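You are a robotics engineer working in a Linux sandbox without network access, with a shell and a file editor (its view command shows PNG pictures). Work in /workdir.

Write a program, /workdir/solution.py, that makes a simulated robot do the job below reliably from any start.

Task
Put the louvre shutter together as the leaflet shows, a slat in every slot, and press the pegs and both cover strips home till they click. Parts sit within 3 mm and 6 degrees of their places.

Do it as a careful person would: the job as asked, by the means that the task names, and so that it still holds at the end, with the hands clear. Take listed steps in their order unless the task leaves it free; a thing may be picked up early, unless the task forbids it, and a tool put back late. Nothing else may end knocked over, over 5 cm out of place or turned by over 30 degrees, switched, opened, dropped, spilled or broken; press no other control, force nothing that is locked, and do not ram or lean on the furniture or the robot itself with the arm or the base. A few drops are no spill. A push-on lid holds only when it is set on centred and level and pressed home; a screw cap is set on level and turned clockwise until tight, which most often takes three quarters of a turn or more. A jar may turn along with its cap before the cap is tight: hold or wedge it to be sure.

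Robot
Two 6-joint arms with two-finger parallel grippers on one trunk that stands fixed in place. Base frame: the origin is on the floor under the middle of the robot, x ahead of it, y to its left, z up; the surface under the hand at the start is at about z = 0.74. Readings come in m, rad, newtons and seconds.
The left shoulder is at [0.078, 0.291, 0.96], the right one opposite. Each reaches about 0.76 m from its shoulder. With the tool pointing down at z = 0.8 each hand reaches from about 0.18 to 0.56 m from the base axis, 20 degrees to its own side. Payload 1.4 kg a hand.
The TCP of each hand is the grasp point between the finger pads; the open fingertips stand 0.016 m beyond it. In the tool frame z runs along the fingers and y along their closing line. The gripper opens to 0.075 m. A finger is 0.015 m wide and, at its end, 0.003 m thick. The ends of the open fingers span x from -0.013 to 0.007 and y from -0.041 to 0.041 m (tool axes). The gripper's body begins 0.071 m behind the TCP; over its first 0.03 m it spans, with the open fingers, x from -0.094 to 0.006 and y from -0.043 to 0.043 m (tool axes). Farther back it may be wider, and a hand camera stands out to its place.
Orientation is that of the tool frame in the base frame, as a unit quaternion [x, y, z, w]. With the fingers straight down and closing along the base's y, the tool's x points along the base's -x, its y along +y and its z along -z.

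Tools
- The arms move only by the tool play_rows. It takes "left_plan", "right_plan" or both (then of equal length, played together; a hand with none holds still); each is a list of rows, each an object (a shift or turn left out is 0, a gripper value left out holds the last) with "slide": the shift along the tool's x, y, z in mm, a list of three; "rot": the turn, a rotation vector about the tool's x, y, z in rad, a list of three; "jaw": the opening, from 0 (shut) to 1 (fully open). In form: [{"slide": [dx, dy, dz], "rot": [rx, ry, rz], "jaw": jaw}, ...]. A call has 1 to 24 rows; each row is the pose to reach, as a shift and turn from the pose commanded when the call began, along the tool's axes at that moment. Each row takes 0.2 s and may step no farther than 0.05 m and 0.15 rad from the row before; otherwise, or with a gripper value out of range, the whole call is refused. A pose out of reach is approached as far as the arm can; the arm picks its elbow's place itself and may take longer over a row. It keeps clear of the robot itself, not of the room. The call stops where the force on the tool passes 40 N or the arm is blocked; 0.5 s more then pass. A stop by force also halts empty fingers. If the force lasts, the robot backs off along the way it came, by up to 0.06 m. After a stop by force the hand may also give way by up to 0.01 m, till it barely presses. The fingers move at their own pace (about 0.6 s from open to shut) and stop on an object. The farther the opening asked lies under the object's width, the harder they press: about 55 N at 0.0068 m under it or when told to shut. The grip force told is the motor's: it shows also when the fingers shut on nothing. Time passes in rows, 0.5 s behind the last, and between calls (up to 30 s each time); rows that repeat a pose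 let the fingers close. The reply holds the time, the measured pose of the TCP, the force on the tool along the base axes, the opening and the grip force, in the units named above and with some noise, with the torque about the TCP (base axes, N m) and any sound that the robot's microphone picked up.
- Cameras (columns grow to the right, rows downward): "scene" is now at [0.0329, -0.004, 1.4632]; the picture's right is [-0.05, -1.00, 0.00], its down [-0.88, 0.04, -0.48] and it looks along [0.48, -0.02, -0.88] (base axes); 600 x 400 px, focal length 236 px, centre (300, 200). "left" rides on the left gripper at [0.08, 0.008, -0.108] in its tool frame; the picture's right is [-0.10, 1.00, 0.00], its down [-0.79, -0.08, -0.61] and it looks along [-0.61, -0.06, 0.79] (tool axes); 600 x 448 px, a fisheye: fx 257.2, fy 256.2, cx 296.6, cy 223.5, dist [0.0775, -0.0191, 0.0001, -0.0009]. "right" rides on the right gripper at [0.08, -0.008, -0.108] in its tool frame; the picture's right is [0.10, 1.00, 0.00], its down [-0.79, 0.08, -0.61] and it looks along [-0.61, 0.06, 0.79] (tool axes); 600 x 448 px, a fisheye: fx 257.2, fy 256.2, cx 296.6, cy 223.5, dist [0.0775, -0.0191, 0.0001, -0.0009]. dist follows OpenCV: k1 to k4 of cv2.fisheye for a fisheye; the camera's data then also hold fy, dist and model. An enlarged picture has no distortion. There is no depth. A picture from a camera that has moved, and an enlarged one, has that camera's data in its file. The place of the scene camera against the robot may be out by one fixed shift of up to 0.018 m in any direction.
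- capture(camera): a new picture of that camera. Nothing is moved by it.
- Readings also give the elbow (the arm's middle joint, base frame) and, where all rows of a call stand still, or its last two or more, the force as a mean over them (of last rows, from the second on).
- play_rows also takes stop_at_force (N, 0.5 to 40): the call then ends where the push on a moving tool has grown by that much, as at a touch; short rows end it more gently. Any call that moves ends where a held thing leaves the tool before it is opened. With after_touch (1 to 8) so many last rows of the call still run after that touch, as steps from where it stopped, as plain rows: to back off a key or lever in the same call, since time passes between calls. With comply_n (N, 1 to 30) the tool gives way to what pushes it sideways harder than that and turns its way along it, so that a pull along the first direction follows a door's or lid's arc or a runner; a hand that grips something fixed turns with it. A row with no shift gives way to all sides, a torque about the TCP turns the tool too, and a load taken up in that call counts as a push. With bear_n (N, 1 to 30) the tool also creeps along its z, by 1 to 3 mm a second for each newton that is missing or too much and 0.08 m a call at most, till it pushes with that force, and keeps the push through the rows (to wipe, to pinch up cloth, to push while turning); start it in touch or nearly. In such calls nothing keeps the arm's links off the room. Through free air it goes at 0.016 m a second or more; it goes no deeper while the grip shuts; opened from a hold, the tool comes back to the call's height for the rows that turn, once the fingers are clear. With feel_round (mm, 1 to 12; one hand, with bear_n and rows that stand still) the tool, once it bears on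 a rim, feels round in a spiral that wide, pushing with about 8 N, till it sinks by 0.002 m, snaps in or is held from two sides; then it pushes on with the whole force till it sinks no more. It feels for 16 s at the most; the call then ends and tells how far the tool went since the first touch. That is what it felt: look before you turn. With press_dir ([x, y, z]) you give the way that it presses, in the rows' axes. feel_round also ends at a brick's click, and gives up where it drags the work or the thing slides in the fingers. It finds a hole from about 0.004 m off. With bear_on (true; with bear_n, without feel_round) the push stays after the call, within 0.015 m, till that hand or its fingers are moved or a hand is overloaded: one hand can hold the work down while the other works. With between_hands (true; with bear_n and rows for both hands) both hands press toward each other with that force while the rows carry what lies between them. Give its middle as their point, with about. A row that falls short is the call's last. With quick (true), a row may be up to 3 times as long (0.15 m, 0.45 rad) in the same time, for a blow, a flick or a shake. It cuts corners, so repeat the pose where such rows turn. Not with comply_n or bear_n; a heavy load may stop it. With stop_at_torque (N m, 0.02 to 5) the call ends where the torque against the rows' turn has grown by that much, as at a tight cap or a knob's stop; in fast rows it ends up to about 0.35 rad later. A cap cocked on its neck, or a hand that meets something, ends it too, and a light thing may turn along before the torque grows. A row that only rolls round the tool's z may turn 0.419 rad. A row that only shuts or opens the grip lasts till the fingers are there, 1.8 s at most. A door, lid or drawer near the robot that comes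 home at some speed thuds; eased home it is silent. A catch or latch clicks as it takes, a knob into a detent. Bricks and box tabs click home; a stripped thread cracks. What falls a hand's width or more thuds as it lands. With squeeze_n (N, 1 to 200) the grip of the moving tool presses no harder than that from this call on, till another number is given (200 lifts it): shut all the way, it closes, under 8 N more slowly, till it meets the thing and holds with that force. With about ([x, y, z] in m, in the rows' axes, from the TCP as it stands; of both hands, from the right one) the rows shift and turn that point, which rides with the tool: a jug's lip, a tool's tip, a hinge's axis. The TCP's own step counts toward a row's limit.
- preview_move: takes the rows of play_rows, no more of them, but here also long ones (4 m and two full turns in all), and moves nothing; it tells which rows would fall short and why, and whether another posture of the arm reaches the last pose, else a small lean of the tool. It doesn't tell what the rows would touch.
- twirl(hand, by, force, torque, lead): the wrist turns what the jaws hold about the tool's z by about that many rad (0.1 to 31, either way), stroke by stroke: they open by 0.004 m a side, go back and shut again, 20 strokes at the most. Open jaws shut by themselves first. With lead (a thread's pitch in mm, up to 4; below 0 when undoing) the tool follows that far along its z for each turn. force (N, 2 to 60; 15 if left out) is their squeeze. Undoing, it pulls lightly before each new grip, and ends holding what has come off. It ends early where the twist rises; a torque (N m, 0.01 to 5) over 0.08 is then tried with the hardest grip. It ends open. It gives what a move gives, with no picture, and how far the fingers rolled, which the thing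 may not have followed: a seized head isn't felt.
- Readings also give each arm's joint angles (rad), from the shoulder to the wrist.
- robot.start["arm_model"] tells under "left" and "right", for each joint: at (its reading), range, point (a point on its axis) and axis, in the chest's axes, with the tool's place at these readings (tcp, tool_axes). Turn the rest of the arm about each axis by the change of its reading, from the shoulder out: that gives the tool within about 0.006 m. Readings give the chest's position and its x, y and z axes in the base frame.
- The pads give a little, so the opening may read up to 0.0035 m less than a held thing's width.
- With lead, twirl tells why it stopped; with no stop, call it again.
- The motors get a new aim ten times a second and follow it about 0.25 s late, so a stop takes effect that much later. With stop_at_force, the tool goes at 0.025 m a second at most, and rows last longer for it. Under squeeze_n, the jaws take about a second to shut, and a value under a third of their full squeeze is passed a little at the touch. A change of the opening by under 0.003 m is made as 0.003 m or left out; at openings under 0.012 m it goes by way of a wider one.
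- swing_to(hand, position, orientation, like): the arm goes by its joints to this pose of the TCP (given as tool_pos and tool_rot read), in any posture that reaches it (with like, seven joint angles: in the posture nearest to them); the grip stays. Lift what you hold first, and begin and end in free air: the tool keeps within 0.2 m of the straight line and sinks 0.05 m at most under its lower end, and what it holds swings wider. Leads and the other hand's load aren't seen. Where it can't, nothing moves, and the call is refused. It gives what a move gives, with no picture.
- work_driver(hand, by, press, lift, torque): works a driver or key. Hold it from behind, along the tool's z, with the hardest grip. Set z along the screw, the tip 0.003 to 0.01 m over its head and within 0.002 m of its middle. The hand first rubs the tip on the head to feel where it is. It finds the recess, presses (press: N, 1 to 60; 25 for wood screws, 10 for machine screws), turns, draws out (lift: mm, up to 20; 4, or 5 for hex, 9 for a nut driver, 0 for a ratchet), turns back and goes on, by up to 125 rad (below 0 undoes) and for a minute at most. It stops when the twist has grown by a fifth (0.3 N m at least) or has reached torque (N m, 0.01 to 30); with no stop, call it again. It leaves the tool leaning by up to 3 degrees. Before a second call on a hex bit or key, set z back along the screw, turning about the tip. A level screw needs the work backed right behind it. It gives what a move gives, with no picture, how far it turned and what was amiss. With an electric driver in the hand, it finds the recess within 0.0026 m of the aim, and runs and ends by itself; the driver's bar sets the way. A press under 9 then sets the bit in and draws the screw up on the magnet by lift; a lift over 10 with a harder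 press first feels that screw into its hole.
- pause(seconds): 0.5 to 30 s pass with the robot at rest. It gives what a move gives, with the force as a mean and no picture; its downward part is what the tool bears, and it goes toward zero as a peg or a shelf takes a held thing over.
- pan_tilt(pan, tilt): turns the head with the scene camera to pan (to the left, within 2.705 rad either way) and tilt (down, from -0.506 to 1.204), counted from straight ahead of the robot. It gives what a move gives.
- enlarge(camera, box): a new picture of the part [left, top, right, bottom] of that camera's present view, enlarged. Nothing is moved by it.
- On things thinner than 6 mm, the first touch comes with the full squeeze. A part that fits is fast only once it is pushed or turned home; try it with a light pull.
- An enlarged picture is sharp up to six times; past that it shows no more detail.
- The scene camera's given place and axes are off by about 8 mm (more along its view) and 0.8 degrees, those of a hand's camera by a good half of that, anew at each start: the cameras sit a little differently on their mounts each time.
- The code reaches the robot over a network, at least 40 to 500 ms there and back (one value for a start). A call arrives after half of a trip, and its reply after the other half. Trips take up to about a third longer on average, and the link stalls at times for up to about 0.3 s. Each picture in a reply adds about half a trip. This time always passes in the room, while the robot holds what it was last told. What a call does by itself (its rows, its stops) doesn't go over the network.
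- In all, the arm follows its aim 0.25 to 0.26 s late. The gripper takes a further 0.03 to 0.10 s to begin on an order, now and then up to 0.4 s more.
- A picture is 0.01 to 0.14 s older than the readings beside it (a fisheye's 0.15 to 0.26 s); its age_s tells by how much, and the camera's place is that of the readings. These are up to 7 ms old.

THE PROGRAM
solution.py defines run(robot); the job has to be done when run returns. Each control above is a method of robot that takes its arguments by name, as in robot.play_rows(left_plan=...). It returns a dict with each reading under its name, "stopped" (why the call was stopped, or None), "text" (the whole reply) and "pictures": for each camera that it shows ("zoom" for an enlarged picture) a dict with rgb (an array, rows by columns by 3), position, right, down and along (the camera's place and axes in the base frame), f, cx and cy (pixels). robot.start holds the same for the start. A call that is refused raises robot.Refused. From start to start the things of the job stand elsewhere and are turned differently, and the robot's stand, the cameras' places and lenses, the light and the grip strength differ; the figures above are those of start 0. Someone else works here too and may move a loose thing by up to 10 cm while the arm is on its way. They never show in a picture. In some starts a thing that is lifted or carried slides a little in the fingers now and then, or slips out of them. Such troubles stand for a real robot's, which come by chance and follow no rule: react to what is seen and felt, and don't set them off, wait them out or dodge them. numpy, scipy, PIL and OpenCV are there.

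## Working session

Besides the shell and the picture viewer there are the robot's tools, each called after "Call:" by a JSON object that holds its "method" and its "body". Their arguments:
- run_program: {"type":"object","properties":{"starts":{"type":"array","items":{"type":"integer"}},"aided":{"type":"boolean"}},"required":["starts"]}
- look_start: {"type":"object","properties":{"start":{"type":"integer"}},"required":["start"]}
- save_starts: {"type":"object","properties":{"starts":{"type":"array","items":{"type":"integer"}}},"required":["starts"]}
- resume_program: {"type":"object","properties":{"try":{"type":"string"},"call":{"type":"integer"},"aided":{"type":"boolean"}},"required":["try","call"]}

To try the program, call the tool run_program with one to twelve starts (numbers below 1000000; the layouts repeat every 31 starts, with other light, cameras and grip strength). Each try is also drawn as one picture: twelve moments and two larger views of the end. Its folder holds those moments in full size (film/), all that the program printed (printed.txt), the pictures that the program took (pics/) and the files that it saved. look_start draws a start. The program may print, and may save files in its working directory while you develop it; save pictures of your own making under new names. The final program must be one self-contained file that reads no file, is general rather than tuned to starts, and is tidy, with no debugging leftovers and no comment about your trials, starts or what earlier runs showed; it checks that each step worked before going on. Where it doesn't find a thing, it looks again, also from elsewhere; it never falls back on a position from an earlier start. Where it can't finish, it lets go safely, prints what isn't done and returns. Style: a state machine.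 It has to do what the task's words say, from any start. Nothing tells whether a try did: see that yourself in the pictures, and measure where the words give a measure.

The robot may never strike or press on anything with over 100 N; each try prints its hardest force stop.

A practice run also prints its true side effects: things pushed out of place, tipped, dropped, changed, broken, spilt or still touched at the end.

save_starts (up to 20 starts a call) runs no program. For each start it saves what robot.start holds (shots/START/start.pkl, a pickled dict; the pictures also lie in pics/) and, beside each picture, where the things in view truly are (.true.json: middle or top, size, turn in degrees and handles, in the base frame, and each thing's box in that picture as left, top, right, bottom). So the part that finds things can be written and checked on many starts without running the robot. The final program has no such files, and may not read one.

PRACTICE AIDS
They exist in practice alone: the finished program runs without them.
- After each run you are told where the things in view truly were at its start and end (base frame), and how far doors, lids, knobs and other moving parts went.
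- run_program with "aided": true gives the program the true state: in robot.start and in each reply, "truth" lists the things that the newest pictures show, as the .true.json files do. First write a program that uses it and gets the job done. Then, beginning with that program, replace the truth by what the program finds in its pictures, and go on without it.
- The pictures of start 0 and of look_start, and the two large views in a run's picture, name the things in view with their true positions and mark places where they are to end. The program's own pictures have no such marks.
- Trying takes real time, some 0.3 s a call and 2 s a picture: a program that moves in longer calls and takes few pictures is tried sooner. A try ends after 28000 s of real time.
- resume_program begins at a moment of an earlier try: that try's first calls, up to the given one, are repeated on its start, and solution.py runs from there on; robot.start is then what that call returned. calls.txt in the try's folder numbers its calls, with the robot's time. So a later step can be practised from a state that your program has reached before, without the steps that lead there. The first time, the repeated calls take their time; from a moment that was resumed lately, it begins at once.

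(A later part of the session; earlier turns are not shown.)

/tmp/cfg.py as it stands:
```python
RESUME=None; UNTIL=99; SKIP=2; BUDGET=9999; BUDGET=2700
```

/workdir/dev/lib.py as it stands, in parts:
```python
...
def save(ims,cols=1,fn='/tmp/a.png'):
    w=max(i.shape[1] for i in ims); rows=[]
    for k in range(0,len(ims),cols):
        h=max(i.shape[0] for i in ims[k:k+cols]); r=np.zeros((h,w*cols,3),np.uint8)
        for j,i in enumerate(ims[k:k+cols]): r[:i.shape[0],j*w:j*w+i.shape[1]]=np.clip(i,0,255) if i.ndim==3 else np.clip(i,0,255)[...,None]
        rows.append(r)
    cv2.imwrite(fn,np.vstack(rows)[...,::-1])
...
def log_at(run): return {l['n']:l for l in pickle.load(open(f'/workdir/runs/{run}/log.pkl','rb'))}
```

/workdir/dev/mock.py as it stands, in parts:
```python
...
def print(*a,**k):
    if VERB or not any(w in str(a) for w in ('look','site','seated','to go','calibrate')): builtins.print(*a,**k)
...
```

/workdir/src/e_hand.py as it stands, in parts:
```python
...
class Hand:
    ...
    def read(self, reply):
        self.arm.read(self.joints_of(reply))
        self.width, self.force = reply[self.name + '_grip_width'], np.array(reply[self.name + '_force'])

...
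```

View /workdir/runs/029_start6/film.png

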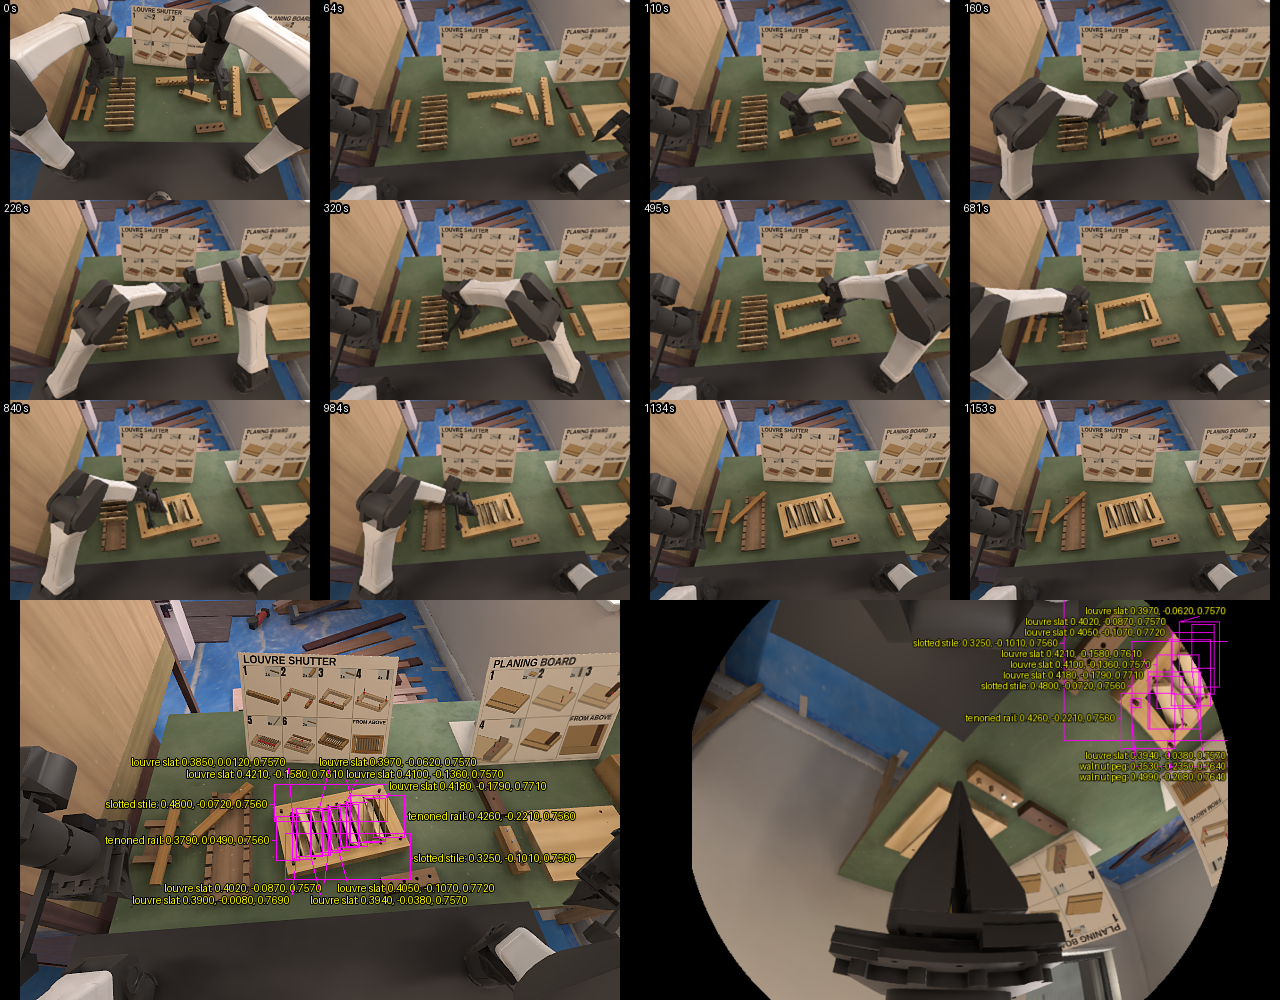

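```bash
cd /workdir; sed -n '/^=== 161/,/Setback/p' runs/029_start7/out.txt | cut -c1-130 | grep -v "drive [1-4]" | head -40; sed -n '/^=== 371/,/^=== 410/p' runs/029_start6/out.txt | cut -c1-150; python3 - <<'E'
exec(open('/workdir/dev/lib.py').read())
L=log_at('029_start7'); print([n for n in L if 161<n<240]); L6=log_at('029_start6'); print([n for n in L6 if 371<n<410])
ns=[n for n in L if 161<n<240]
save([cv2.resize(L[n]['pic']['rgb'],(400,400)) for n in ns[3:9]],3)
E
```

```text
=== 161 t=283.5 wall=869 seat 4 right peg True 0.9 roll 0 held [ 0.5  0.  28.5] pitch -0.0
164 r look peg holder:0.96/92/2.6 peg:0.97/50/0.5 peg:0.93/37/0.2 peg:0.85/33/0.3
166 r look peg:0.92/37/0.2
168 r at grasp [ 0.4  0.3 -0.1 -6.4  3.6  0.9] F [ 0.2 -0.3  0.9] w 19.8
169 r gripped [ 0.3  0.4  0.4 -4.4  2.9  0.8] F [-0.1  0.6  0.4] w 6.5
170 r lifted F [ 0.3  0.6 -1.6] w 6.5
172 r look peg:0.74/46/2.5 stile:0.93/292/1.0 stile:0.00/0/0.0 rail:0.00/0/0.0 rail:0.97/106/0.7
174 r look peg:0.73/42/0.5 stile:0.88/95/0.3 stile:0.00/0/0.0 rail:0.00/0/0.0 rail:0.97/35/0.3
177 r ready [-0.1  0.1  0.9 -0.8  0.  -0.6] F [-0.4  0.9 -0.1] w 6.5
178 r drive 0.0 30.8 [ 0.2 -1.6  0.   8.5  0.5  1.5] F [-1.1 -1.6  1.9] w 6.5
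181 r drive 5.0 30.1 [-0.5 -1.3 -0.   6.7 -0.4 -2. ] F [-1.2  0.1  8.3] w 6.5
182 r look peg:0.80/40/0.1 stile:0.91/89/0.6 stile:0.00/0/0.0 rail:0.00/0/0.0 rail:0.94/36/0.5
185 r look peg:0.64/42/0.1 stile:0.87/94/0.9 stile:0.00/0/0.0 rail:0.00/0/0.0 rail:0.96/35/0.3
188 r ready [ 0.3  1.   0.5 -2.9 -1.7  2. ] F [-0.7 -1.5 -0.3] w 6.5
189 r drive 0.0 31.2 [-0.1 -0.1 -0.   2.5  0.4 -1.1] F [-2.  -0.6  2.5] w 6.5
192 r drive 5.0 30.4 [-1.   0.3  0.   5.4 -2.4 -1.2] F [0.1 0.1 8.6] w 6.5
193 r look peg:0.97/40/0.1 stile:0.91/91/1.3 stile:0.00/0/0.0 rail:0.00/0/0.0 rail:0.96/36/0.5
196 r look peg:0.77/42/0.1 stile:0.85/97/0.8 stile:0.00/0/0.0 rail:0.00/0/0.0 rail:0.96/36/0.2
198 r ready [ 0.4  0.2 -0.1 -0.9 -0.8 -0.4] F [-0.5  0.3 -0.6] w 6.5
199 r drive 0.0 33.8 [ 0.1 -2.7  0.  11.8  0.1  0.4] F [-0.6 -0.3 -0.8] w 6.5
202 r drive 5.0 30.8 [-0.3 -1.6  0.   9.2 -1.2  0.1] F [0.5 0.4 8.2] w 6.5
203 r look peg:0.78/40/0.1 stile:0.91/88/0.6 stile:0.00/0/0.0 rail:0.00/0/0.0 rail:0.96/36/0.5
206 r look peg:0.69/42/0.1 stile:0.83/95/0.7 stile:0.00/0/0.0 rail:0.00/0/0.0 rail:0.97/35/0.2
207 r ready [-0.1 -0.2  0.4 -2.4  0.7  0.2] F [0.1 0.  0. ] w 6.5
208 r drive 0.0 31.8 [ 0.  -2.6  0.  13.5  1.3 -0. ] F [ 0.3 -0.1  0.4] w 6.5
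211 r drive 5.0 30.4 [-0.1 -1.8  0.  11.4  0.2  0.2] F [0.4 0.  7.3] w 6.5
212 r look peg:0.80/42/0.1 stile:0.91/87/0.6 stile:0.00/0/0.0 rail:0.00/0/0.0 rail:0.97/36/0.4
215 r look peg:0.70/42/0.1 stile:0.87/95/1.1 stile:0.00/0/0.0 rail:0.00/0/0.0 rail:0.98/34/0.2
218 r ready [ 0.1 -1.4 -1.4  4.4 -1.6  0. ] F [0.5 0.1 0.5] w 6.5
219 r drive 0.0 31.9 [ 0.4 -0.4  0.   5.7 -2.1  0.5] F [ 0.5 -1.1 -0.8] w 6.5
222 r drive 5.0 30.4 [-0.6 -0.6  0.   6.6 -3.6 -1.2] F [-0.8 -0.1  8.1] w 6.5
223 r look peg:0.81/42/0.0 stile:0.91/89/0.8 stile:0.00/0/0.0 rail:0.00/0/0.0 rail:0.97/36/0.4
Setback: the peg does not enter its seat
=== 371 t=616.4 wall=1615 seat 8 left slat True 1.2 roll 0.0 held [ 0.5  0.  21. ] pitch -0.0
374 l look slat:0.81/117/1.5 slat:0.89/102/0.4 slat:0.79/139/0.4
376 l look slat:0.73/151/0.5
377 l at grasp [ 0.8  0.2 -0.6 -4.1  1.   2.9] F [0.4 0.2 0.4] w 20.0
378 l gripped [ 0.9 -0.5  0.5  1.   2.1  3. ] F [-0.8  1.8  0.2] w 5.0
379 l lifted F [ 0.   0.2 -1. ] w 5.0
381 l look slat:0.60/100/2.1 stile:0.93/166/1.0 stile:0.88/260/0.8 rail:0.00/0/0.0 rail:0.78/79/0.2
383 l look slat:0.71/86/0.1 stile:0.91/155/1.2 stile:0.82/157/0.2 rail:0.00/0/0.0 rail:0.99/70/0.2
386 l ready [-0.6  1.3  0.3 -1.6 -3.3 -2.8] F [ 0.2 -0.4 -0.7] w 4.8
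387 l drive 0.0 36.9 [-1.2  0.4  0.3  2.4 -3.4 -2.7] F [-1.1  1.1  0.3] w 4.8
388 l drive 2.0 32.2 [-0.7 -2.6  0.2  7.4 -0.6 -0.8] F [0.6 0.2 0.9] w 4.8
389 l drive 2.5 32.1 [-0.8 -2.7  0.2  7.6 -0.5 -5. ] F [0.1 1.3 2.1] w 4.8
390 l look slat:0.72/83/0.0 stile:0.93/148/0.6 stile:0.82/130/0.3 rail:0.00/0/0.0 rail:1.00/70/0.1
391 l drive 0.0 29.9 [-3.2 -6.9  0.3 10.9 -2.4 -1.2] F [-0.5  2.1  2.5] w 4.8
392 l drive 2.5 28.6 [-3.  -7.2  0.2 12.  -1.7  1.5] F [-2.9  4.1  4.6] w 4.8
393 l drive 2.5 27.9 [-3.5 -7.8  0.2 14.8 -1.7  2.6] F [-2.   5.1  4.1] w 4.8
397 l look stile:0.93/150/3.5 stile:0.64/168/0.3 rail:0.00/0/0.0 rail:0.77/67/1.0 slat:0.56/105/6.0
   seated slat [ 0.1 -1.9 33.2  2.7 -1.5 36. ]
399 l look stile:0.89/282/2.9 stile:0.45/132/0.6 rail:0.00/0/0.0 rail:0.78/72/1.4 slat:0.53/199/1.5
405 l tamped 2 [-0.9 -0.6  5.7  2.  -4.7  2.1] F [-2.3  3.   2.4] w 0.0
406 l tamped 4 [ -4.4  -1.2  11.3   1.9 -12.6  11.4] F [-1.   0.4  1.1] w 0.0
407 l tamped 4 [ -4.2 -12.4  21.   26.6 -15.2   6.2] F [-0.4  1.3 -0.8] w 0.0
410 l look stile:0.86/264/1.0 stile:0.48/131/0.8 rail:0.00/0/0.0 rail:0.66/98/1.3 slat:0.41/117/2.7
   to go 33.4
=== 410 t=676.7 wall=1690 seat 9 left slat True 1.1 roll 0.0 held [ 0.5  0.  21. ] pitch -0.0
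[164, 166, 172, 174, 182, 185, 193, 196, 203, 206, 212, 215, 223, 229, 231, 238]
[374, 376, 381, 383, 390, 397, 399]
```

View /tmp/a.png

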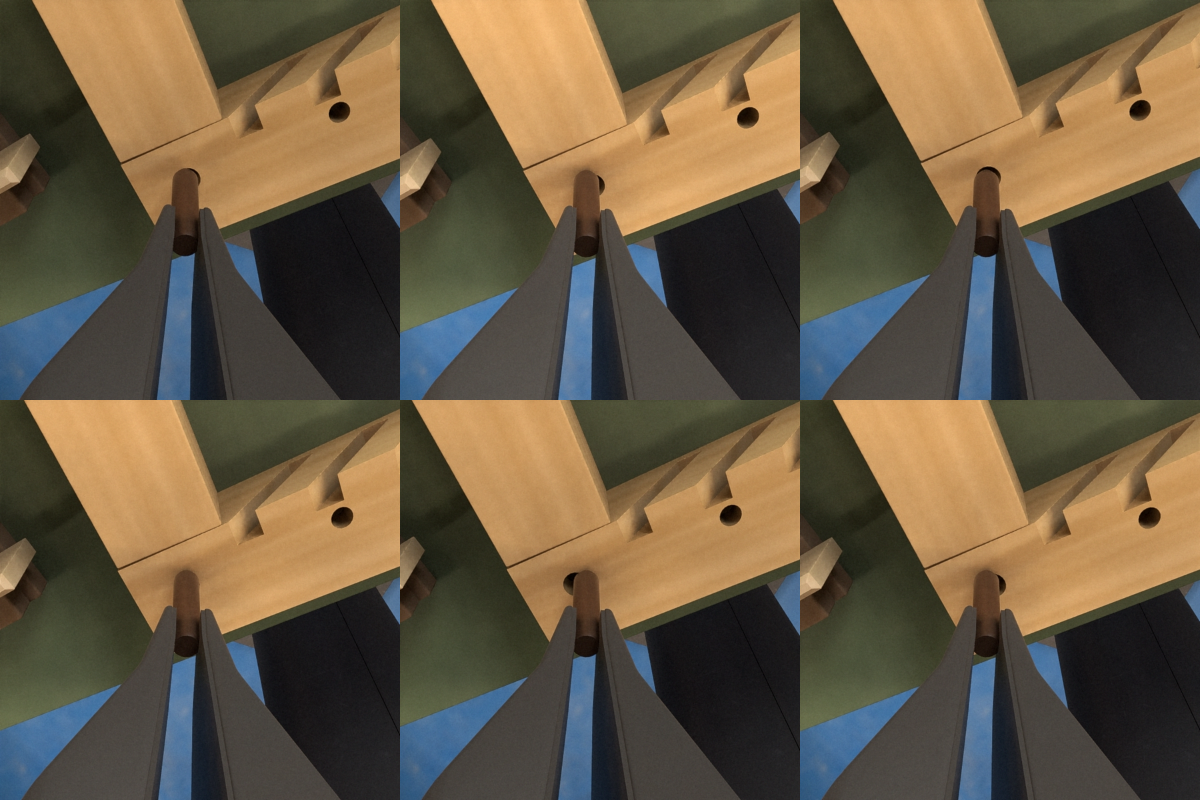

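```bash
cd /workdir; ls; wc -l src/*.py dev/*.py; cat mk.sh; ls runs | tail -12
```

```text
__pycache__
dev
lay.py
mk.sh
mont.py
pics
runs
shots
solution.py
src
start0
   173 src/a_geom.py
   242 src/b_parts.py
   296 src/c_vision.py
    96 src/d_search.py
   147 src/e_hand.py
   171 src/f_cell.py
   138 src/g_survey.py
   287 src/h_plan.py
   302 src/i_work.py
   108 src/j_job.py
    94 dev/base0.py
    41 dev/c1.py
    23 dev/c2.py
    36 dev/e1.py
    35 dev/e2.py
    19 dev/e3.py
    15 dev/e4.py
    18 dev/e5.py
    10 dev/e6.py
    61 dev/e7.py
     9 dev/f1.py
    22 dev/g1.py
    30 dev/g2.py
    54 dev/hooks.py
    26 dev/j0.py
    23 dev/k0.py
    18 dev/lay2.py
    36 dev/lib.py
    17 dev/m1.py
    40 dev/m2.py
    26 dev/m3.py
    53 dev/mock.py
    49 dev/p0.py
     6 dev/s1.py
    12 dev/s2.py
    14 dev/show.py
    15 dev/t1.py
    10 dev/t10.py
    21 dev/t11.py
    20 dev/t12.py
    26 dev/t13.py
    15 dev/t2.py
    29 dev/t20.py
    15 dev/t21.py
    21 dev/t22.py
    16 dev/t3.py
    37 dev/t4.py
    18 dev/t5.py
     8 dev/t6.py
    52 dev/t7.py
     8 dev/t8.py
    11 dev/t9.py
     9 dev/t_ik.py
   160 dev/vis0.py
    15 dev/x1.py
  3253 total
#!/bin/bash
# ./mk.sh            -> final;  ./mk.sh 'CFG' [scripts] -> dev
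cd /workdir
if [ -z "$1" ]; then cat src/*.py | grep -v '#dbg$' > solution.py
else echo "RESUME=None; UNTIL=99; SKIP=2; BUDGET=9999; $1" > /tmp/cfg.py; shift; cat src/*.py /tmp/cfg.py dev/hooks.py "$@" > solution.py; fi
python3 -m py_compile solution.py && python3 -m pyflakes solution.py 2>/dev/null | head
026_start8
027_start6
027_start8
028_start19
028_start6
028_start8
029_start0
029_start19
029_start3
029_start6
029_start7
029_start8
```

```bash
cd /workdir; cat src/a_geom.py src/b_parts.py src/e_hand.py
```

```text
"""Puts the louvre shutter together: frame, pegs, slats and cover strips.

One Gaussian belief holds the errors of both arms and all cameras and the poses of all parts.
Edge fits of the parts' models to pictures keep it up to date, and a state machine (Job) works
through the leaflet's steps, looking before and after each of them.
"""
import collections
import itertools
import re

import cv2
import numpy as np
from scipy.spatial import ConvexHull
from scipy.spatial.transform import Rotation

MM = 0.001
TABLE = 0.74
EX, EY, EZ = np.eye(3)


class Setback(Exception):
    """A step did not go as planned; the state machine looks again and starts it anew."""


# ---------------------------------------------------------------- poses

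def rot(vector):
    return cv2.Rodrigues(np.asarray(vector, float))[0]


def rotvec(T):
    return cv2.Rodrigues(np.ascontiguousarray(T[:3, :3]))[0].ravel()


def pose(R, p=(0, 0, 0)):
    T = np.eye(4)
    T[:3, :3], T[:3, 3] = R, p
    return T


def shift(x=0.0, y=0.0, z=0.0):
    return pose(np.eye(3), (x, y, z))


def turn(x=0.0, y=0.0, z=0.0):
    return pose(rot((x, y, z)))


def flat(x, y, z, yaw):
    return pose(rot((0, 0, yaw)), (x, y, z))


def yaw_of(T):
    return np.arctan2(T[1, 0] - T[0, 1], T[0, 0] + T[1, 1])


def inv(T):
    return pose(T[:3, :3].T, -T[:3, :3].T @ T[:3, 3])


def apply(T, points):
    return np.asarray(points, float) @ T[:3, :3].T + T[:3, 3]


def from_twist(d):
    return pose(rot(d[3:]), d[:3])


def twist(A, B):
    """The shift and turn from pose A to pose B, in A's axes."""
    D = inv(A) @ B
    return np.r_[D[:3, 3], rotvec(D)]


def between(A, B, share):
    return A @ from_twist(share * twist(A, B))


def adjoint(T):
    R, p = T[:3, :3], T[:3, 3]
    A = np.zeros((6, 6))
    A[:3, :3] = A[3:, 3:] = R
    A[:3, 3:] = np.array([[0, -p[2], p[1]], [p[2], 0, -p[0]], [-p[1], p[0], 0]]) @ R
    return A


def norm(v):
    return np.linalg.norm(v, axis=-1)


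def unit(v):
    return v / (norm(v)[..., None] + 1e-12)


def wrap(angle):
    return (angle + np.pi) % (2 * np.pi) - np.pi


# ---------------------------------------------------------------- arm kinematics

SIDE = {'left': 1, 'right': -1}
DOWN = pose(np.diag([-1.0, 1.0, -1.0]))
JOINT_MIN = np.array([-2.583, -1.536, 0.035, -1.536, 0.035, -2.059])
JOINT_MAX = np.array([3.019, 2.059, 3.054, 1.536, 3.107, 2.059])
STIFFNESS = np.array([80.0, 80.0, 80.0, 10.0, 10.0, 10.0])
UPPER_ARM, FOREARM, FOREARM_BEND = 0.264, np.hypot(0.245, 0.06), np.arctan2(0.06, 0.245)
WRIST, TOOL_LENGTH, TOOL_OFFSET = 0.074, 0.1663, 0.044
LINK_MASSES = ((1, 1.4, (0, 0, 0.13)), (2, 1.0, (0.12, 0, 0.05)), (3, 0.45, (0, 0, -0.04)),
               (4, 0.4, (0, 0, -0.01)), (6, 0.7, (-0.04, 0, -0.1)))


def arm_base(side):
    return np.array([0.06, 0.3 * side, 0.96])


def chain(side, q):
    """The poses of the six links and of the tool."""
    steps = (pose(rot((0, 0, -side * q[0])), arm_base(side)),
             pose(rot((0, q[1], 0)), (0.02, 0, 0)),
             pose(rot((0, q[2] - np.pi / 2, 0)), (0, 0, UPPER_ARM)),
             pose(rot((0, q[3] - np.pi / 2, 0)), (0.245, 0, 0.06)),
             pose(rot((side * (q[4] - np.pi / 2), 0, 0)), (0, 0, -WRIST)),
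             turn(z=side * q[5]),
             shift(-TOOL_OFFSET, 0, -TOOL_LENGTH) @ DOWN)
    return list(itertools.accumulate(steps, np.matmul))


def forward(side, q):
    return chain(side, q)[-1]


def joint_twists(side, links, point=(0, 0, 0)):
    """6 x 6: the speed of `point` and the turn of the tool for each joint."""
    local = (-side * EZ, EY, EY, EY, side * EX, side * EZ)
    axes = np.array([T[:3, :3] @ a for T, a in zip(links, local)])
    arms = np.asarray(point) - np.array([T[:3, 3] for T in links[:6]])
    return np.c_[np.cross(axes, arms), axes].T


def gravity_torques(side, links):
    torques = np.zeros(6)
    for link, mass, centre in LINK_MASSES:
        lift = joint_twists(side, links, apply(links[link], centre))[2]
        torques[:link + 1] -= 9.81 * mass * lift[:link + 1]
    return torques


def inverse(side, T):
    """Joint angles for tool poses (..., 4, 4); NaN where the arm is too short."""
    x, z = T[..., :3, 0], T[..., :3, 2]
    w = T[..., :3, 3] - TOOL_OFFSET * x - TOOL_LENGTH * z - arm_base(side)
    azimuth = np.arctan2(w[..., 1], w[..., 0])
    c, s = np.cos(azimuth), np.sin(azimuth)
    roll = np.arcsin(np.clip(c * z[..., 1] - s * z[..., 0], -1, 1))
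    pitch = np.arctan2(-(c * z[..., 0] + s * z[..., 1]), -z[..., 2])
    r = np.hypot(w[..., 0], w[..., 1]) - 0.02 + WRIST * np.sin(pitch)
    h = w[..., 2] + WRIST * np.cos(pitch)
    cosine = (r * r + h * h - UPPER_ARM ** 2 - FOREARM ** 2) / (2 * UPPER_ARM * FOREARM)
    bend = np.arccos(np.where(np.abs(cosine) <= 1, cosine, np.nan))
    q1 = np.arctan2(r, h) - np.arctan2(FOREARM * np.sin(bend), UPPER_ARM + FOREARM * np.cos(bend))
    q2 = bend + FOREARM_BEND
    out, across = -(c * x[..., 0] + s * x[..., 1]), s * x[..., 0] - c * x[..., 1]
    ahead = np.cos(pitch) * out + np.sin(pitch) * x[..., 2]
    up = np.sin(pitch) * out - np.cos(pitch) * x[..., 2]
    spin = np.arctan2(np.cos(roll) * across + np.sin(roll) * up, ahead)
    return np.stack([-side * azimuth, q1, q2, pitch + np.pi - q1 - q2,
                     np.pi / 2 + side * roll, side * spin], -1)


def leeway(q):
    """How far joint angles are from their limits and from a stretched elbow; below 0 if out of reach."""
    room = np.minimum(q - JOINT_MIN, JOINT_MAX - q).min(-1)
    return np.nan_to_num(np.minimum(room, (q[..., 2] - FOREARM_BEND) / 3), nan=-1.0)


# ---------------------------------------------------------------- models of the parts

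SLOT_X = -87.57 * MM + 25 * MM * np.arange(9)
SLOT_SLANT = np.radians(40)
RAIL_X, STILE_Y, PEG_Y, PIN_X, PIN_Y = 137 * MM, 78 * MM, 74 * MM, 85 * MM, 73 * MM
OPENING, FINGERTIP = 75 * MM, 16 * MM
LIGHT_ON_DARK, PALE_ON_DARK, DARK_ON_LIGHT = (1.0, -0.5, 0.0), (0.6, 0.1, 0.0), (0.0, -1.0, 0.0)


def corners(low, high):
    return np.array(list(itertools.product(*zip(low, high))), float)


def block(half, chamfer=0.0, centre=(0, 0, 0)):
    """The corners of a box, with all its edges chamfered."""
    half = np.asarray(half, float)
    sizes = [half - chamfer * (1 - axis) for axis in np.eye(3)] if chamfer else [half]
    return np.vstack([corners(-size, size) for size in sizes]) + centre


def rod(rings, centre=(0, 0, 0), sides=16):
    """The corners of an upright round rod, from (radius, height) pairs."""
    angles = np.arange(sides) * 2 * np.pi / sides
    return np.array([(r * np.cos(a), r * np.sin(a), z) for r, z in rings for a in angles]) + centre


class Shape:
    """Convex pieces that hide things, and points on the edges that a camera sees.

    An edge point has a place, a tangent, a direction into its face, that face's normal and the
    normal of the face beyond the edge.
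    """

    def __init__(self, half, colour=LIGHT_ON_DARK, step=3 * MM):
        self.half, self.colour, self.step = np.asarray(half, float), np.float32(colour), step
        self.pieces, self.vertices, self.edges = [], np.zeros((0, 3)), np.zeros((0, 5, 3))

    def rim(self):
        """Points round the middle of the shape's box."""
        along = np.linspace(-self.half[0], self.half[0], 2 + int(self.half[0] / (14 * MM)))
        return np.array([(x, y, 0) for x in along for y in (-self.half[1], self.half[1])])

    def hull(self):
        """Points along the long edges of the shape's box."""
        return np.vstack([self.rim() + side * self.half[2] * EZ for side in (-1, 1)])

    def add_edge(self, a, b, face, beyond):
        a, b = np.asarray(a, float), np.asarray(b, float)
        length, tangent = norm(b - a), unit(b - a)
        inward = np.cross(face, tangent)
        inward *= -np.sign(inward @ beyond)
        count, margin = max(3, round(length / self.step)), min(MM, length / 8)
        places = margin + (np.arange(count) + 0.5) / count * (length - 2 * margin)
        rows = [(a + s * tangent, tangent, inward, face, beyond) for s in places]
        self.edges = np.concatenate([self.edges, rows])

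    def add_piece(self, points, edges=True, shortest=2.5 * MM):
        hull = ConvexHull(points)
        self.pieces.append(np.unique(hull.equations.round(7) + 0.0, axis=0))
        self.vertices = np.vstack([self.vertices, points[hull.vertices]])
        for i, neighbours in enumerate(hull.neighbors if edges else ()):
            for k, j in enumerate(neighbours):
                a, b = points[np.delete(hull.simplices[i], k)]
                face, beyond = hull.equations[i, :3], hull.equations[j, :3]
                if face @ beyond < 0.999 and norm(b - a) > shortest:
                    self.add_edge(a, b, face, beyond)
        return self

    def add_hole(self, centre, radius):
        out = rod([(1, 0)], sides=12)
        rows = [(centre + radius * u, np.cross(EZ, u), u, EZ, -u) for u in out]
        self.edges = np.concatenate([self.edges, rows])

    def drop_edges(self, unwanted):
        self.edges = self.edges[~unwanted(*(self.edges[:, 0].T / MM))]


def stile_shape(side):
    """The slots face -side along y and run down toward -x."""
    shape = Shape(np.array([155, 18, 16]) * MM)
    shape.add_piece(block(shape.half))
    shape.drop_edges(lambda x, y, z: (z > 15.9) & (y * side < -17.9)
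                     & (np.abs(x[:, None] - SLOT_X / MM).min(1) < 5.4))
    top, mouth, back, width = 16 * MM, -18 * MM * side, -10 * MM * side, 4.4 * MM
    for x in SLOT_X:
        shape.add_edge((x - width, back, top), (x + width, back, top), EZ, -side * EY)
        for s in (-1, 1):
            shape.add_edge((x + s * width, mouth, top), (x + s * width, back, top), EZ, -s * EX)
    for s in (-1, 1):
        shape.add_hole((s * RAIL_X, (PEG_Y - STILE_Y) * side, top), 4.2 * MM)
        shape.add_hole((s * PIN_X, (PIN_Y - STILE_Y) * side, top), 3.25 * MM)
    return shape


def rail_shape():
    """Its length lies along x."""
    shape = Shape(np.array([86, 18, 16]) * MM)
    shape.add_piece(block(np.array([60, 18, 16]) * MM))
    for s in (-1, 1):
        tenon = np.vstack([block(np.array([12, 12, 5]) * MM, centre=(s * 72 * MM, 0, 0)),
                           block(np.array([13, 10, 3]) * MM, centre=(s * 73 * MM, 0, 0))])
        shape.add_piece(tenon, shortest=4 * MM)
        shape.add_hole((s * PEG_Y, 0, 5 * MM), 4.3 * MM)
    shape.drop_edges(lambda x, y, z: (np.abs(np.abs(x) - 60) < 0.1) & (np.abs(y) < 12.1) & (np.abs(z) < 5.1))
    return shape


def slat_shape():
    """Its length lies along x and its thickness along y."""
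    shape = Shape(np.array([67, 3, 16]) * MM, PALE_ON_DARK)
    return shape.add_piece(block(shape.half, 1.5 * MM))


def peg_shape():
    shape = Shape(np.array([4, 4, 20.5]) * MM, DARK_ON_LIGHT, 2 * MM)
    rings = np.array([(2.5, -20.5), (4, -16.5), (4, 20.5)]) * MM
    return shape.add_piece(rod(rings), shortest=MM)


def strip_shape():
    shape = Shape(np.array([117, 13, 5]) * MM, (1.0, -0.7, 0.0))
    return shape.add_piece(block(shape.half, 0.9 * MM))


def stand_shape(half, solid=False):
    shape = Shape(np.array(half) * MM, (1.0, -1.0, 0.0))
    return shape.add_piece(block(shape.half)) if solid else shape


FINGER_FRONT = 6 * MM
FINGER_LEVELS = np.array([(16, -4.9, 1.7), (12, -9.2, 2.4), (0, -19.4, 4.5), (-11.5, -26.4, 6.6),
                          (-20, -32, 9.9), (-40, -44, 18.5), (-66, -58, 24)]) * MM  # z, rear x, thickness


def finger_shape(side):
    """Its pad lies in the plane y = 0 and faces -side; the other axes are the tool's."""
    shape = Shape(np.zeros(3))
    for levels in (FINGER_LEVELS[:4], FINGER_LEVELS[3:]):
        shape.add_piece(np.array([(x, side * y, z) for z, rear, thick in levels
                                  for x in (FINGER_FRONT, rear) for y in (0, thick)]), edges=False)
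    return shape


def open_jaws_shape():
    """The outline of the fully open fingers, as their own camera sees it."""
    shape = Shape(np.zeros(3), DARK_ON_LIGHT, 0.7 * MM)
    for s in (-1, 1):
        pad = s * OPENING / 2
        outer = [(FINGER_FRONT, pad + s * thick, z) for z, _, thick in FINGER_LEVELS[:6]]
        rear = [(x, pad, z) for z, x, _ in FINGER_LEVELS[:5]]
        shape.add_edge((FINGER_FRONT, pad, FINGERTIP), rear[0], -s * EY, EZ)
        for line, face, beyond in ((outer, EX, s * EY), (rear, -s * EY, -EX)):
            for a, b in zip(line, line[1:]):
                shape.add_edge(a, b, face, beyond)
    return shape


def palm_shape():
    shape = Shape(np.zeros(3))
    shape.add_piece(corners((-0.094, -0.05, -0.11), (0.01, 0.05, -0.064)), edges=False)
    shape.add_piece(corners((0.0, -0.022, -0.14), (0.11, 0.022, -0.1)), edges=False)
    return shape.add_piece(corners((-0.085, -0.04, -0.2), (0.0, 0.04, -0.11)), edges=False)


def link_shapes():
    """Rough boxes round the upper arm, the forearm and the wrist, by the number of their link."""
    boxes = {1: ((-0.04, -0.05, -0.04), (0.04, 0.05, 0.3)), 2: ((-0.04, -0.05, -0.04), (0.28, 0.05, 0.1)),
             3: ((-0.04, -0.05, -0.11), (0.08, 0.05, 0.04))}
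    return {link: Shape(np.zeros(3)).add_piece(corners(*box), edges=False) for link, box in boxes.items()}


def hand_spheres():
    """Spheres round a hand, with a margin: centre, radius, and the side of the finger that carries it."""
    fingers = [(x, s * thick, z, 1.5 * MM, s) for z, rear, thick in FINGER_LEVELS[[0, 2, 4, 5]]
               for x in np.linspace(rear, FINGER_FRONT, 3) for s in (-1, 1)]
    palm = [(x, y, -0.088, 0.027, 0) for x in (-0.077, -0.011) for y in (-0.028, 0.028)]
    rest = [(0.085, 0, -0.118, 0.028, 0), (0.04, 0, -0.125, 0.02, 0),
            (-0.044, 0, -0.115, 0.05, 0), (-0.044, 0, -0.175, 0.055, 0)]
    return np.array(fingers + palm + rest)


def box_distance(points, T, half):
    d = np.abs((points - T[:3, 3]) @ T[:3, :3]) - half
    return norm(np.maximum(d, 0)) + np.minimum(d.max(-1), 0)


# ---------------------------------------------------------------- ways to hold the parts

HALF_TURN = turn(z=np.pi)
SPHERES = hand_spheres()


class Grasps:
    """Tool poses on a part: as the fingers close (`taken`) and once the pads have squared it up (`held`).

    `turns` are the part's symmetries.
    """

    def __init__(self, shape, rows, turns):
        body = SPHERES[SPHERES[:, 4] == 0]
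        rows = [row for row in rows
                if (box_distance(apply(row[0], body[:, :3]), np.eye(4), shape.half) > body[:, 3]).all()]
        self.taken, self.held, self.opening, self.roll, self.cost = map(np.array, zip(*rows))
        self.turns = np.array(turns)


def tip_grasp(x, z, pitch, roll=0.0):
    """The tool pose whose lowest fingertip corner lies at (x, z) on a part."""
    corner = 0.5 * MM + 3 * MM * np.clip(-2 * pitch, -1, 1)
    return (shift(x, 0, z + 4 * MM * abs(np.sin(pitch))) @ turn(x=roll) @ DOWN @ turn(y=pitch)
            @ shift(-corner, 0, -FINGERTIP))


def bar_grasps(shape, places, symmetric):
    rows = []
    for x, pitch, roll, flip in itertools.product(np.array(places) * MM, (0, -0.25, 0.25, -0.5, -0.7),
                                                  (0, -0.2, 0.2, -0.38, 0.38), (0,) if symmetric else (0, np.pi)):
        lean = turn(z=flip) @ shift(z=(8 + 19 * abs(roll)) * MM) @ DOWN @ turn(y=pitch)
        rows.append((shift(x) @ turn(x=roll) @ lean, shift(x) @ lean, (48 + 20 * abs(roll)) * MM, roll,
                     70 * x * x + 1.5 * pitch * pitch + 4 * abs(roll)))
    return Grasps(shape, rows, [np.eye(4), HALF_TURN][:1 + symmetric])


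def slat_grasps(shape):
    rows = [(tip_grasp(0, 5 * MM, pitch, roll), tip_grasp(0, 5 * MM, pitch), (20 + 10 * abs(roll)) * MM, roll,
             2 * abs(pitch) + 3 * abs(roll))
            for pitch in (0, -0.2, 0.2, -0.4) for roll in np.arange(-7, 8) / 10]
    return Grasps(shape, rows, [np.eye(4), HALF_TURN])


def peg_grasps(shape):
    tools = {pitch: tip_grasp(0, 12.5 * MM, pitch) for pitch in (0, -0.2, -0.35, -0.5, -0.62)}
    rows = [(T, T, 20 * MM, 0, 3 * pitch * pitch) for pitch, T in tools.items()]
    return Grasps(shape, rows, [turn(z=yaw) for yaw in np.arange(18) * np.pi / 9])


def strip_grasps(shape):
    rows = [(tip_grasp(x, -2.5 * MM, pitch),) * 2 + (38 * MM, 0, 15 * abs(x) + 2 * pitch * pitch)
            for x in np.array([0, -30, 30, -60, 60, -85, 85]) * MM for pitch in (0, -0.2, 0.2, -0.35, -0.5, -0.62)]
    return Grasps(shape, rows, [np.eye(4), HALF_TURN])


# ---------------------------------------------------------------- the hands

def tool_down(yaw, position, pitch=0.0):
    """Fingers down, the camera toward the robot at yaw 0; a pitch above 0 lifts the camera."""
    return flat(*position, yaw) @ DOWN @ turn(y=pitch)


class Hand:
    """An arm with its gripper and camera; it takes true poses and works against its joints' friction."""
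    FINGERS, PALM, LINKS = {s: finger_shape(s) for s in (-1, 1)}, palm_shape(), link_shapes()
    FRICTION = np.array([2.0, 4.0, 1.5, 1.5, 2.5, 2.5]) * MM
    MOST_YIELD, ARMS_APART = 0.185, 38 * MM

    def __init__(self, cell, name):
        self.cell, self.name, self.side = cell, name, SIDE[name]
        start = cell.robot.start
        self.aim = self.joints_of(start)
        self.arm = ArmModel(cell.belief, self.side, self.aim.copy())
        self.mount = inv(forward(self.side, self.aim)) @ camera_pose(start['pictures'][name])
        self.camera = Body(cell.belief, self.mount, np.array([5, 5, 5, 8, 8, 8]) * MM, self.arm)
        self.view = View(start['pictures'][name], self.camera)
        self.lag, self.calibrated, self.adrift = np.zeros(6), False, False
        self.held = self.way_out = None
        self.rest = inverse(self.side, tool_down(0, (0.19, 0.3 * self.side, 1.0), -0.15))
        self.rest[0] = 0.0 if name == 'left' else -1.0
        self.read(start)

    def joints_of(self, reply):
        """The joint readings, refined by the finer reading of the tool's place."""
        q = np.delete(reply[self.name + '_joint angles'], 2)
        links = chain(self.side, q)
        J = joint_twists(self.side, links, links[-1][:3, 3])[:3]
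        return q + J.T @ np.linalg.solve(J @ J.T + 0.01 * np.eye(3), reply[self.name + '_tool_pos'] - links[-1][:3, 3])

    def read(self, reply):
        self.arm.read(self.joints_of(reply))
        self.width, self.force = reply[self.name + '_grip_width'], np.array(reply[self.name + '_force'])

    def tool(self):
        return self.arm.world()

    def solids(self):
        """Shapes and poses of everything on this arm that can hide something."""
        T = self.tool()
        return ([(shape, T @ shift(y=s * self.width / 2)) for s, shape in self.FINGERS.items()]
                + [(self.PALM, T)] + [(shape, self.arm.links[i]) for i, shape in self.LINKS.items()])

    def spheres(self, T, q, opening):
        """Centres (N, spheres, 3) and radii of spheres round the hand and the arm, for N poses."""
        local = SPHERES[:, :3] + np.multiply.outer(np.broadcast_to(opening, len(T)), np.outer(SPHERES[:, 4], EY) / 2)
        hand = local @ T[:, :3, :3].transpose(0, 2, 1) + T[:, None, :3, 3]
        q = q + self.arm.bias(self.arm.load)
        out = np.stack([np.cos(q[:, 0]), -self.side * np.sin(q[:, 0]), 0 * q[:, 0]], -1)
        upper, fore = (out * np.sin(a)[:, None] + EZ * np.cos(a)[:, None]
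                       for a in (q[:, 1], q[:, 1] + q[:, 2] - FOREARM_BEND))
        elbow = arm_base(self.side) + 0.02 * out + UPPER_ARM * upper
        arm = np.stack([elbow - 0.09 * upper] + [elbow + FOREARM * fore * k / 3 for k in range(4)], 1)
        return np.concatenate([hand, apply(self.arm.seat(), arm)], 1), np.r_[SPHERES[:, 3], [0.062] * 5]

    def bulk(self, T=None):
        """Centres and radii of spheres that the other arm has to keep out of, now or at another pose."""
        T = self.tool() if T is None else T
        centres, radii = self.spheres(T[None], self.arm.rough_joints(T[None]), self.width)
        load = apply(T @ self.held.T, self.held.shape.hull()) if self.held else np.zeros((0, 3))
        return np.vstack([centres[0], load]), np.r_[radii + self.ARMS_APART, [15 * MM] * len(load)]

    def would_see(self, T, points):
        """The share of some points that the camera has in view, above the gripper, at tool poses (..., 4, 4)."""
        cameras = T @ self.mount
        pixels = self.view.lens((points - cameras[..., None, :3, 3]) @ cameras[..., :3, :3])
        return (self.view.shows(pixels, 30) & (pixels[..., 1] < 0.68 * self.view.size[1])).mean(-1)

    def play(self, aims, jaw=None, step=35 * MM, hold=1, **options):
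        """Runs the motors' aim through joint angles; tells whether it got through unstopped."""
        path = []
        for a, b in zip([self.aim] + list(aims), aims):
            for count in itertools.count(1):
                part = [a + (b - a) * i / count for i in range(count + 1)]
                poses = [forward(self.side, q) for q in part]
                moves = np.array([twist(A, B) for A, B in zip(poses, poses[1:])])
                if norm(moves[:, :3]).max() <= step and norm(moves[:, 3:]).max() <= min(0.14, 5 * step):
                    break
            path += part[1:]
        jaw_row = 2 * len(path) // 3
        path += path[-1:] * hold
        for first in range(0, len(path), 24):
            part, origin = path[first:first + 24], forward(self.side, self.aim)
            moves = [twist(origin, forward(self.side, q)) for q in part]
            rows = [{'slide': (d[:3] / MM).tolist(), 'rot': d[3:].tolist()} for d in moves]
            if jaw is not None and first <= jaw_row < first + 24:
                rows[jaw_row - first]['jaw'] = float(np.clip(jaw / OPENING, 0, 1))
            reply = self.cell.call('play_rows', **{self.name + '_plan': rows}, **options)
            short = re.search(r'out of reach\D*(\d+)', reply['text'])
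            if reply['stopped'] or short:
                self.aim = self.arm.q.copy() if reply['stopped'] else ([self.aim] + part)[int(short[1]) - 1]
                self.adrift = True
                return False
            self.aim = part[-1]
        return True

    def anchor(self):
        """In free air, finds again where the motors aim after a call that ended early."""
        if self.adrift:
            self.aim, self.adrift = self.aim_for(self.arm.q, self.arm.q), False

    def give(self, force):
        """How far the soft joints yield to a force on the tool."""
        return force @ joint_twists(self.side, self.arm.links, self.tool()[:3, 3])[:3] / STIFFNESS

    def aim_for(self, goal, last):
        weight = self.held.weight if self.held else 0.0
        return goal + self.lag + self.give(weight * EZ) + self.FRICTION * np.tanh((goal - last) / 0.0015)

    def go(self, goals, free=True, **how):
        """Goes through joint readings; in free air it learns how far the joints stay behind."""
        if not self.play([self.aim_for(goal, last) for goal, last in zip(goals, [self.arm.q] + goals)], **how):
            raise Setback(f'the {self.name} hand was stopped on its way')
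        if free:
            self.lag = np.clip(self.lag + 0.5 * (goals[-1] - self.arm.q), -0.05, 0.05)

    def line(self, T, pace=10 * MM, **how):
        """Goes straight to a pose."""
        d = twist(self.tool(), T)
        count = int(np.ceil(max(norm(d[:3]) / pace, norm(d[3:]) / min(0.12, 10 * pace), 1)))
        self.go([self.arm.joints_for(between(self.tool(), T, (i + 1) / count)) for i in range(count)], **how)

    def settle(self, T, within):
        """Corrects in free air till the tool is that near to a pose, or three times."""
        for _ in range(3):
            d = twist(self.tool(), T)
            if max(norm(d[:3]), 0.06 * norm(d[3:])) > within:
                self.line(T, 4 * MM)

    def push(self, T, force, pace=8 * MM):
        """Aims so far beyond a pose that the soft joints push with that force when held there."""
        give, goal = self.give(force), self.arm.joints_for(T)
        give *= self.MOST_YIELD / max(np.abs(give).max(), self.MOST_YIELD)
        return self.play([self.aim_for(goal, goal) + give], step=pace)

    def relax(self):
        """Takes the push off."""
        self.play([self.aim_for(self.arm.q, self.arm.q)], step=15 * MM)

    def grip(self, opening, squeeze=200):
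        return self.play([self.aim], jaw=opening, hold=2, squeeze_n=squeeze)
```

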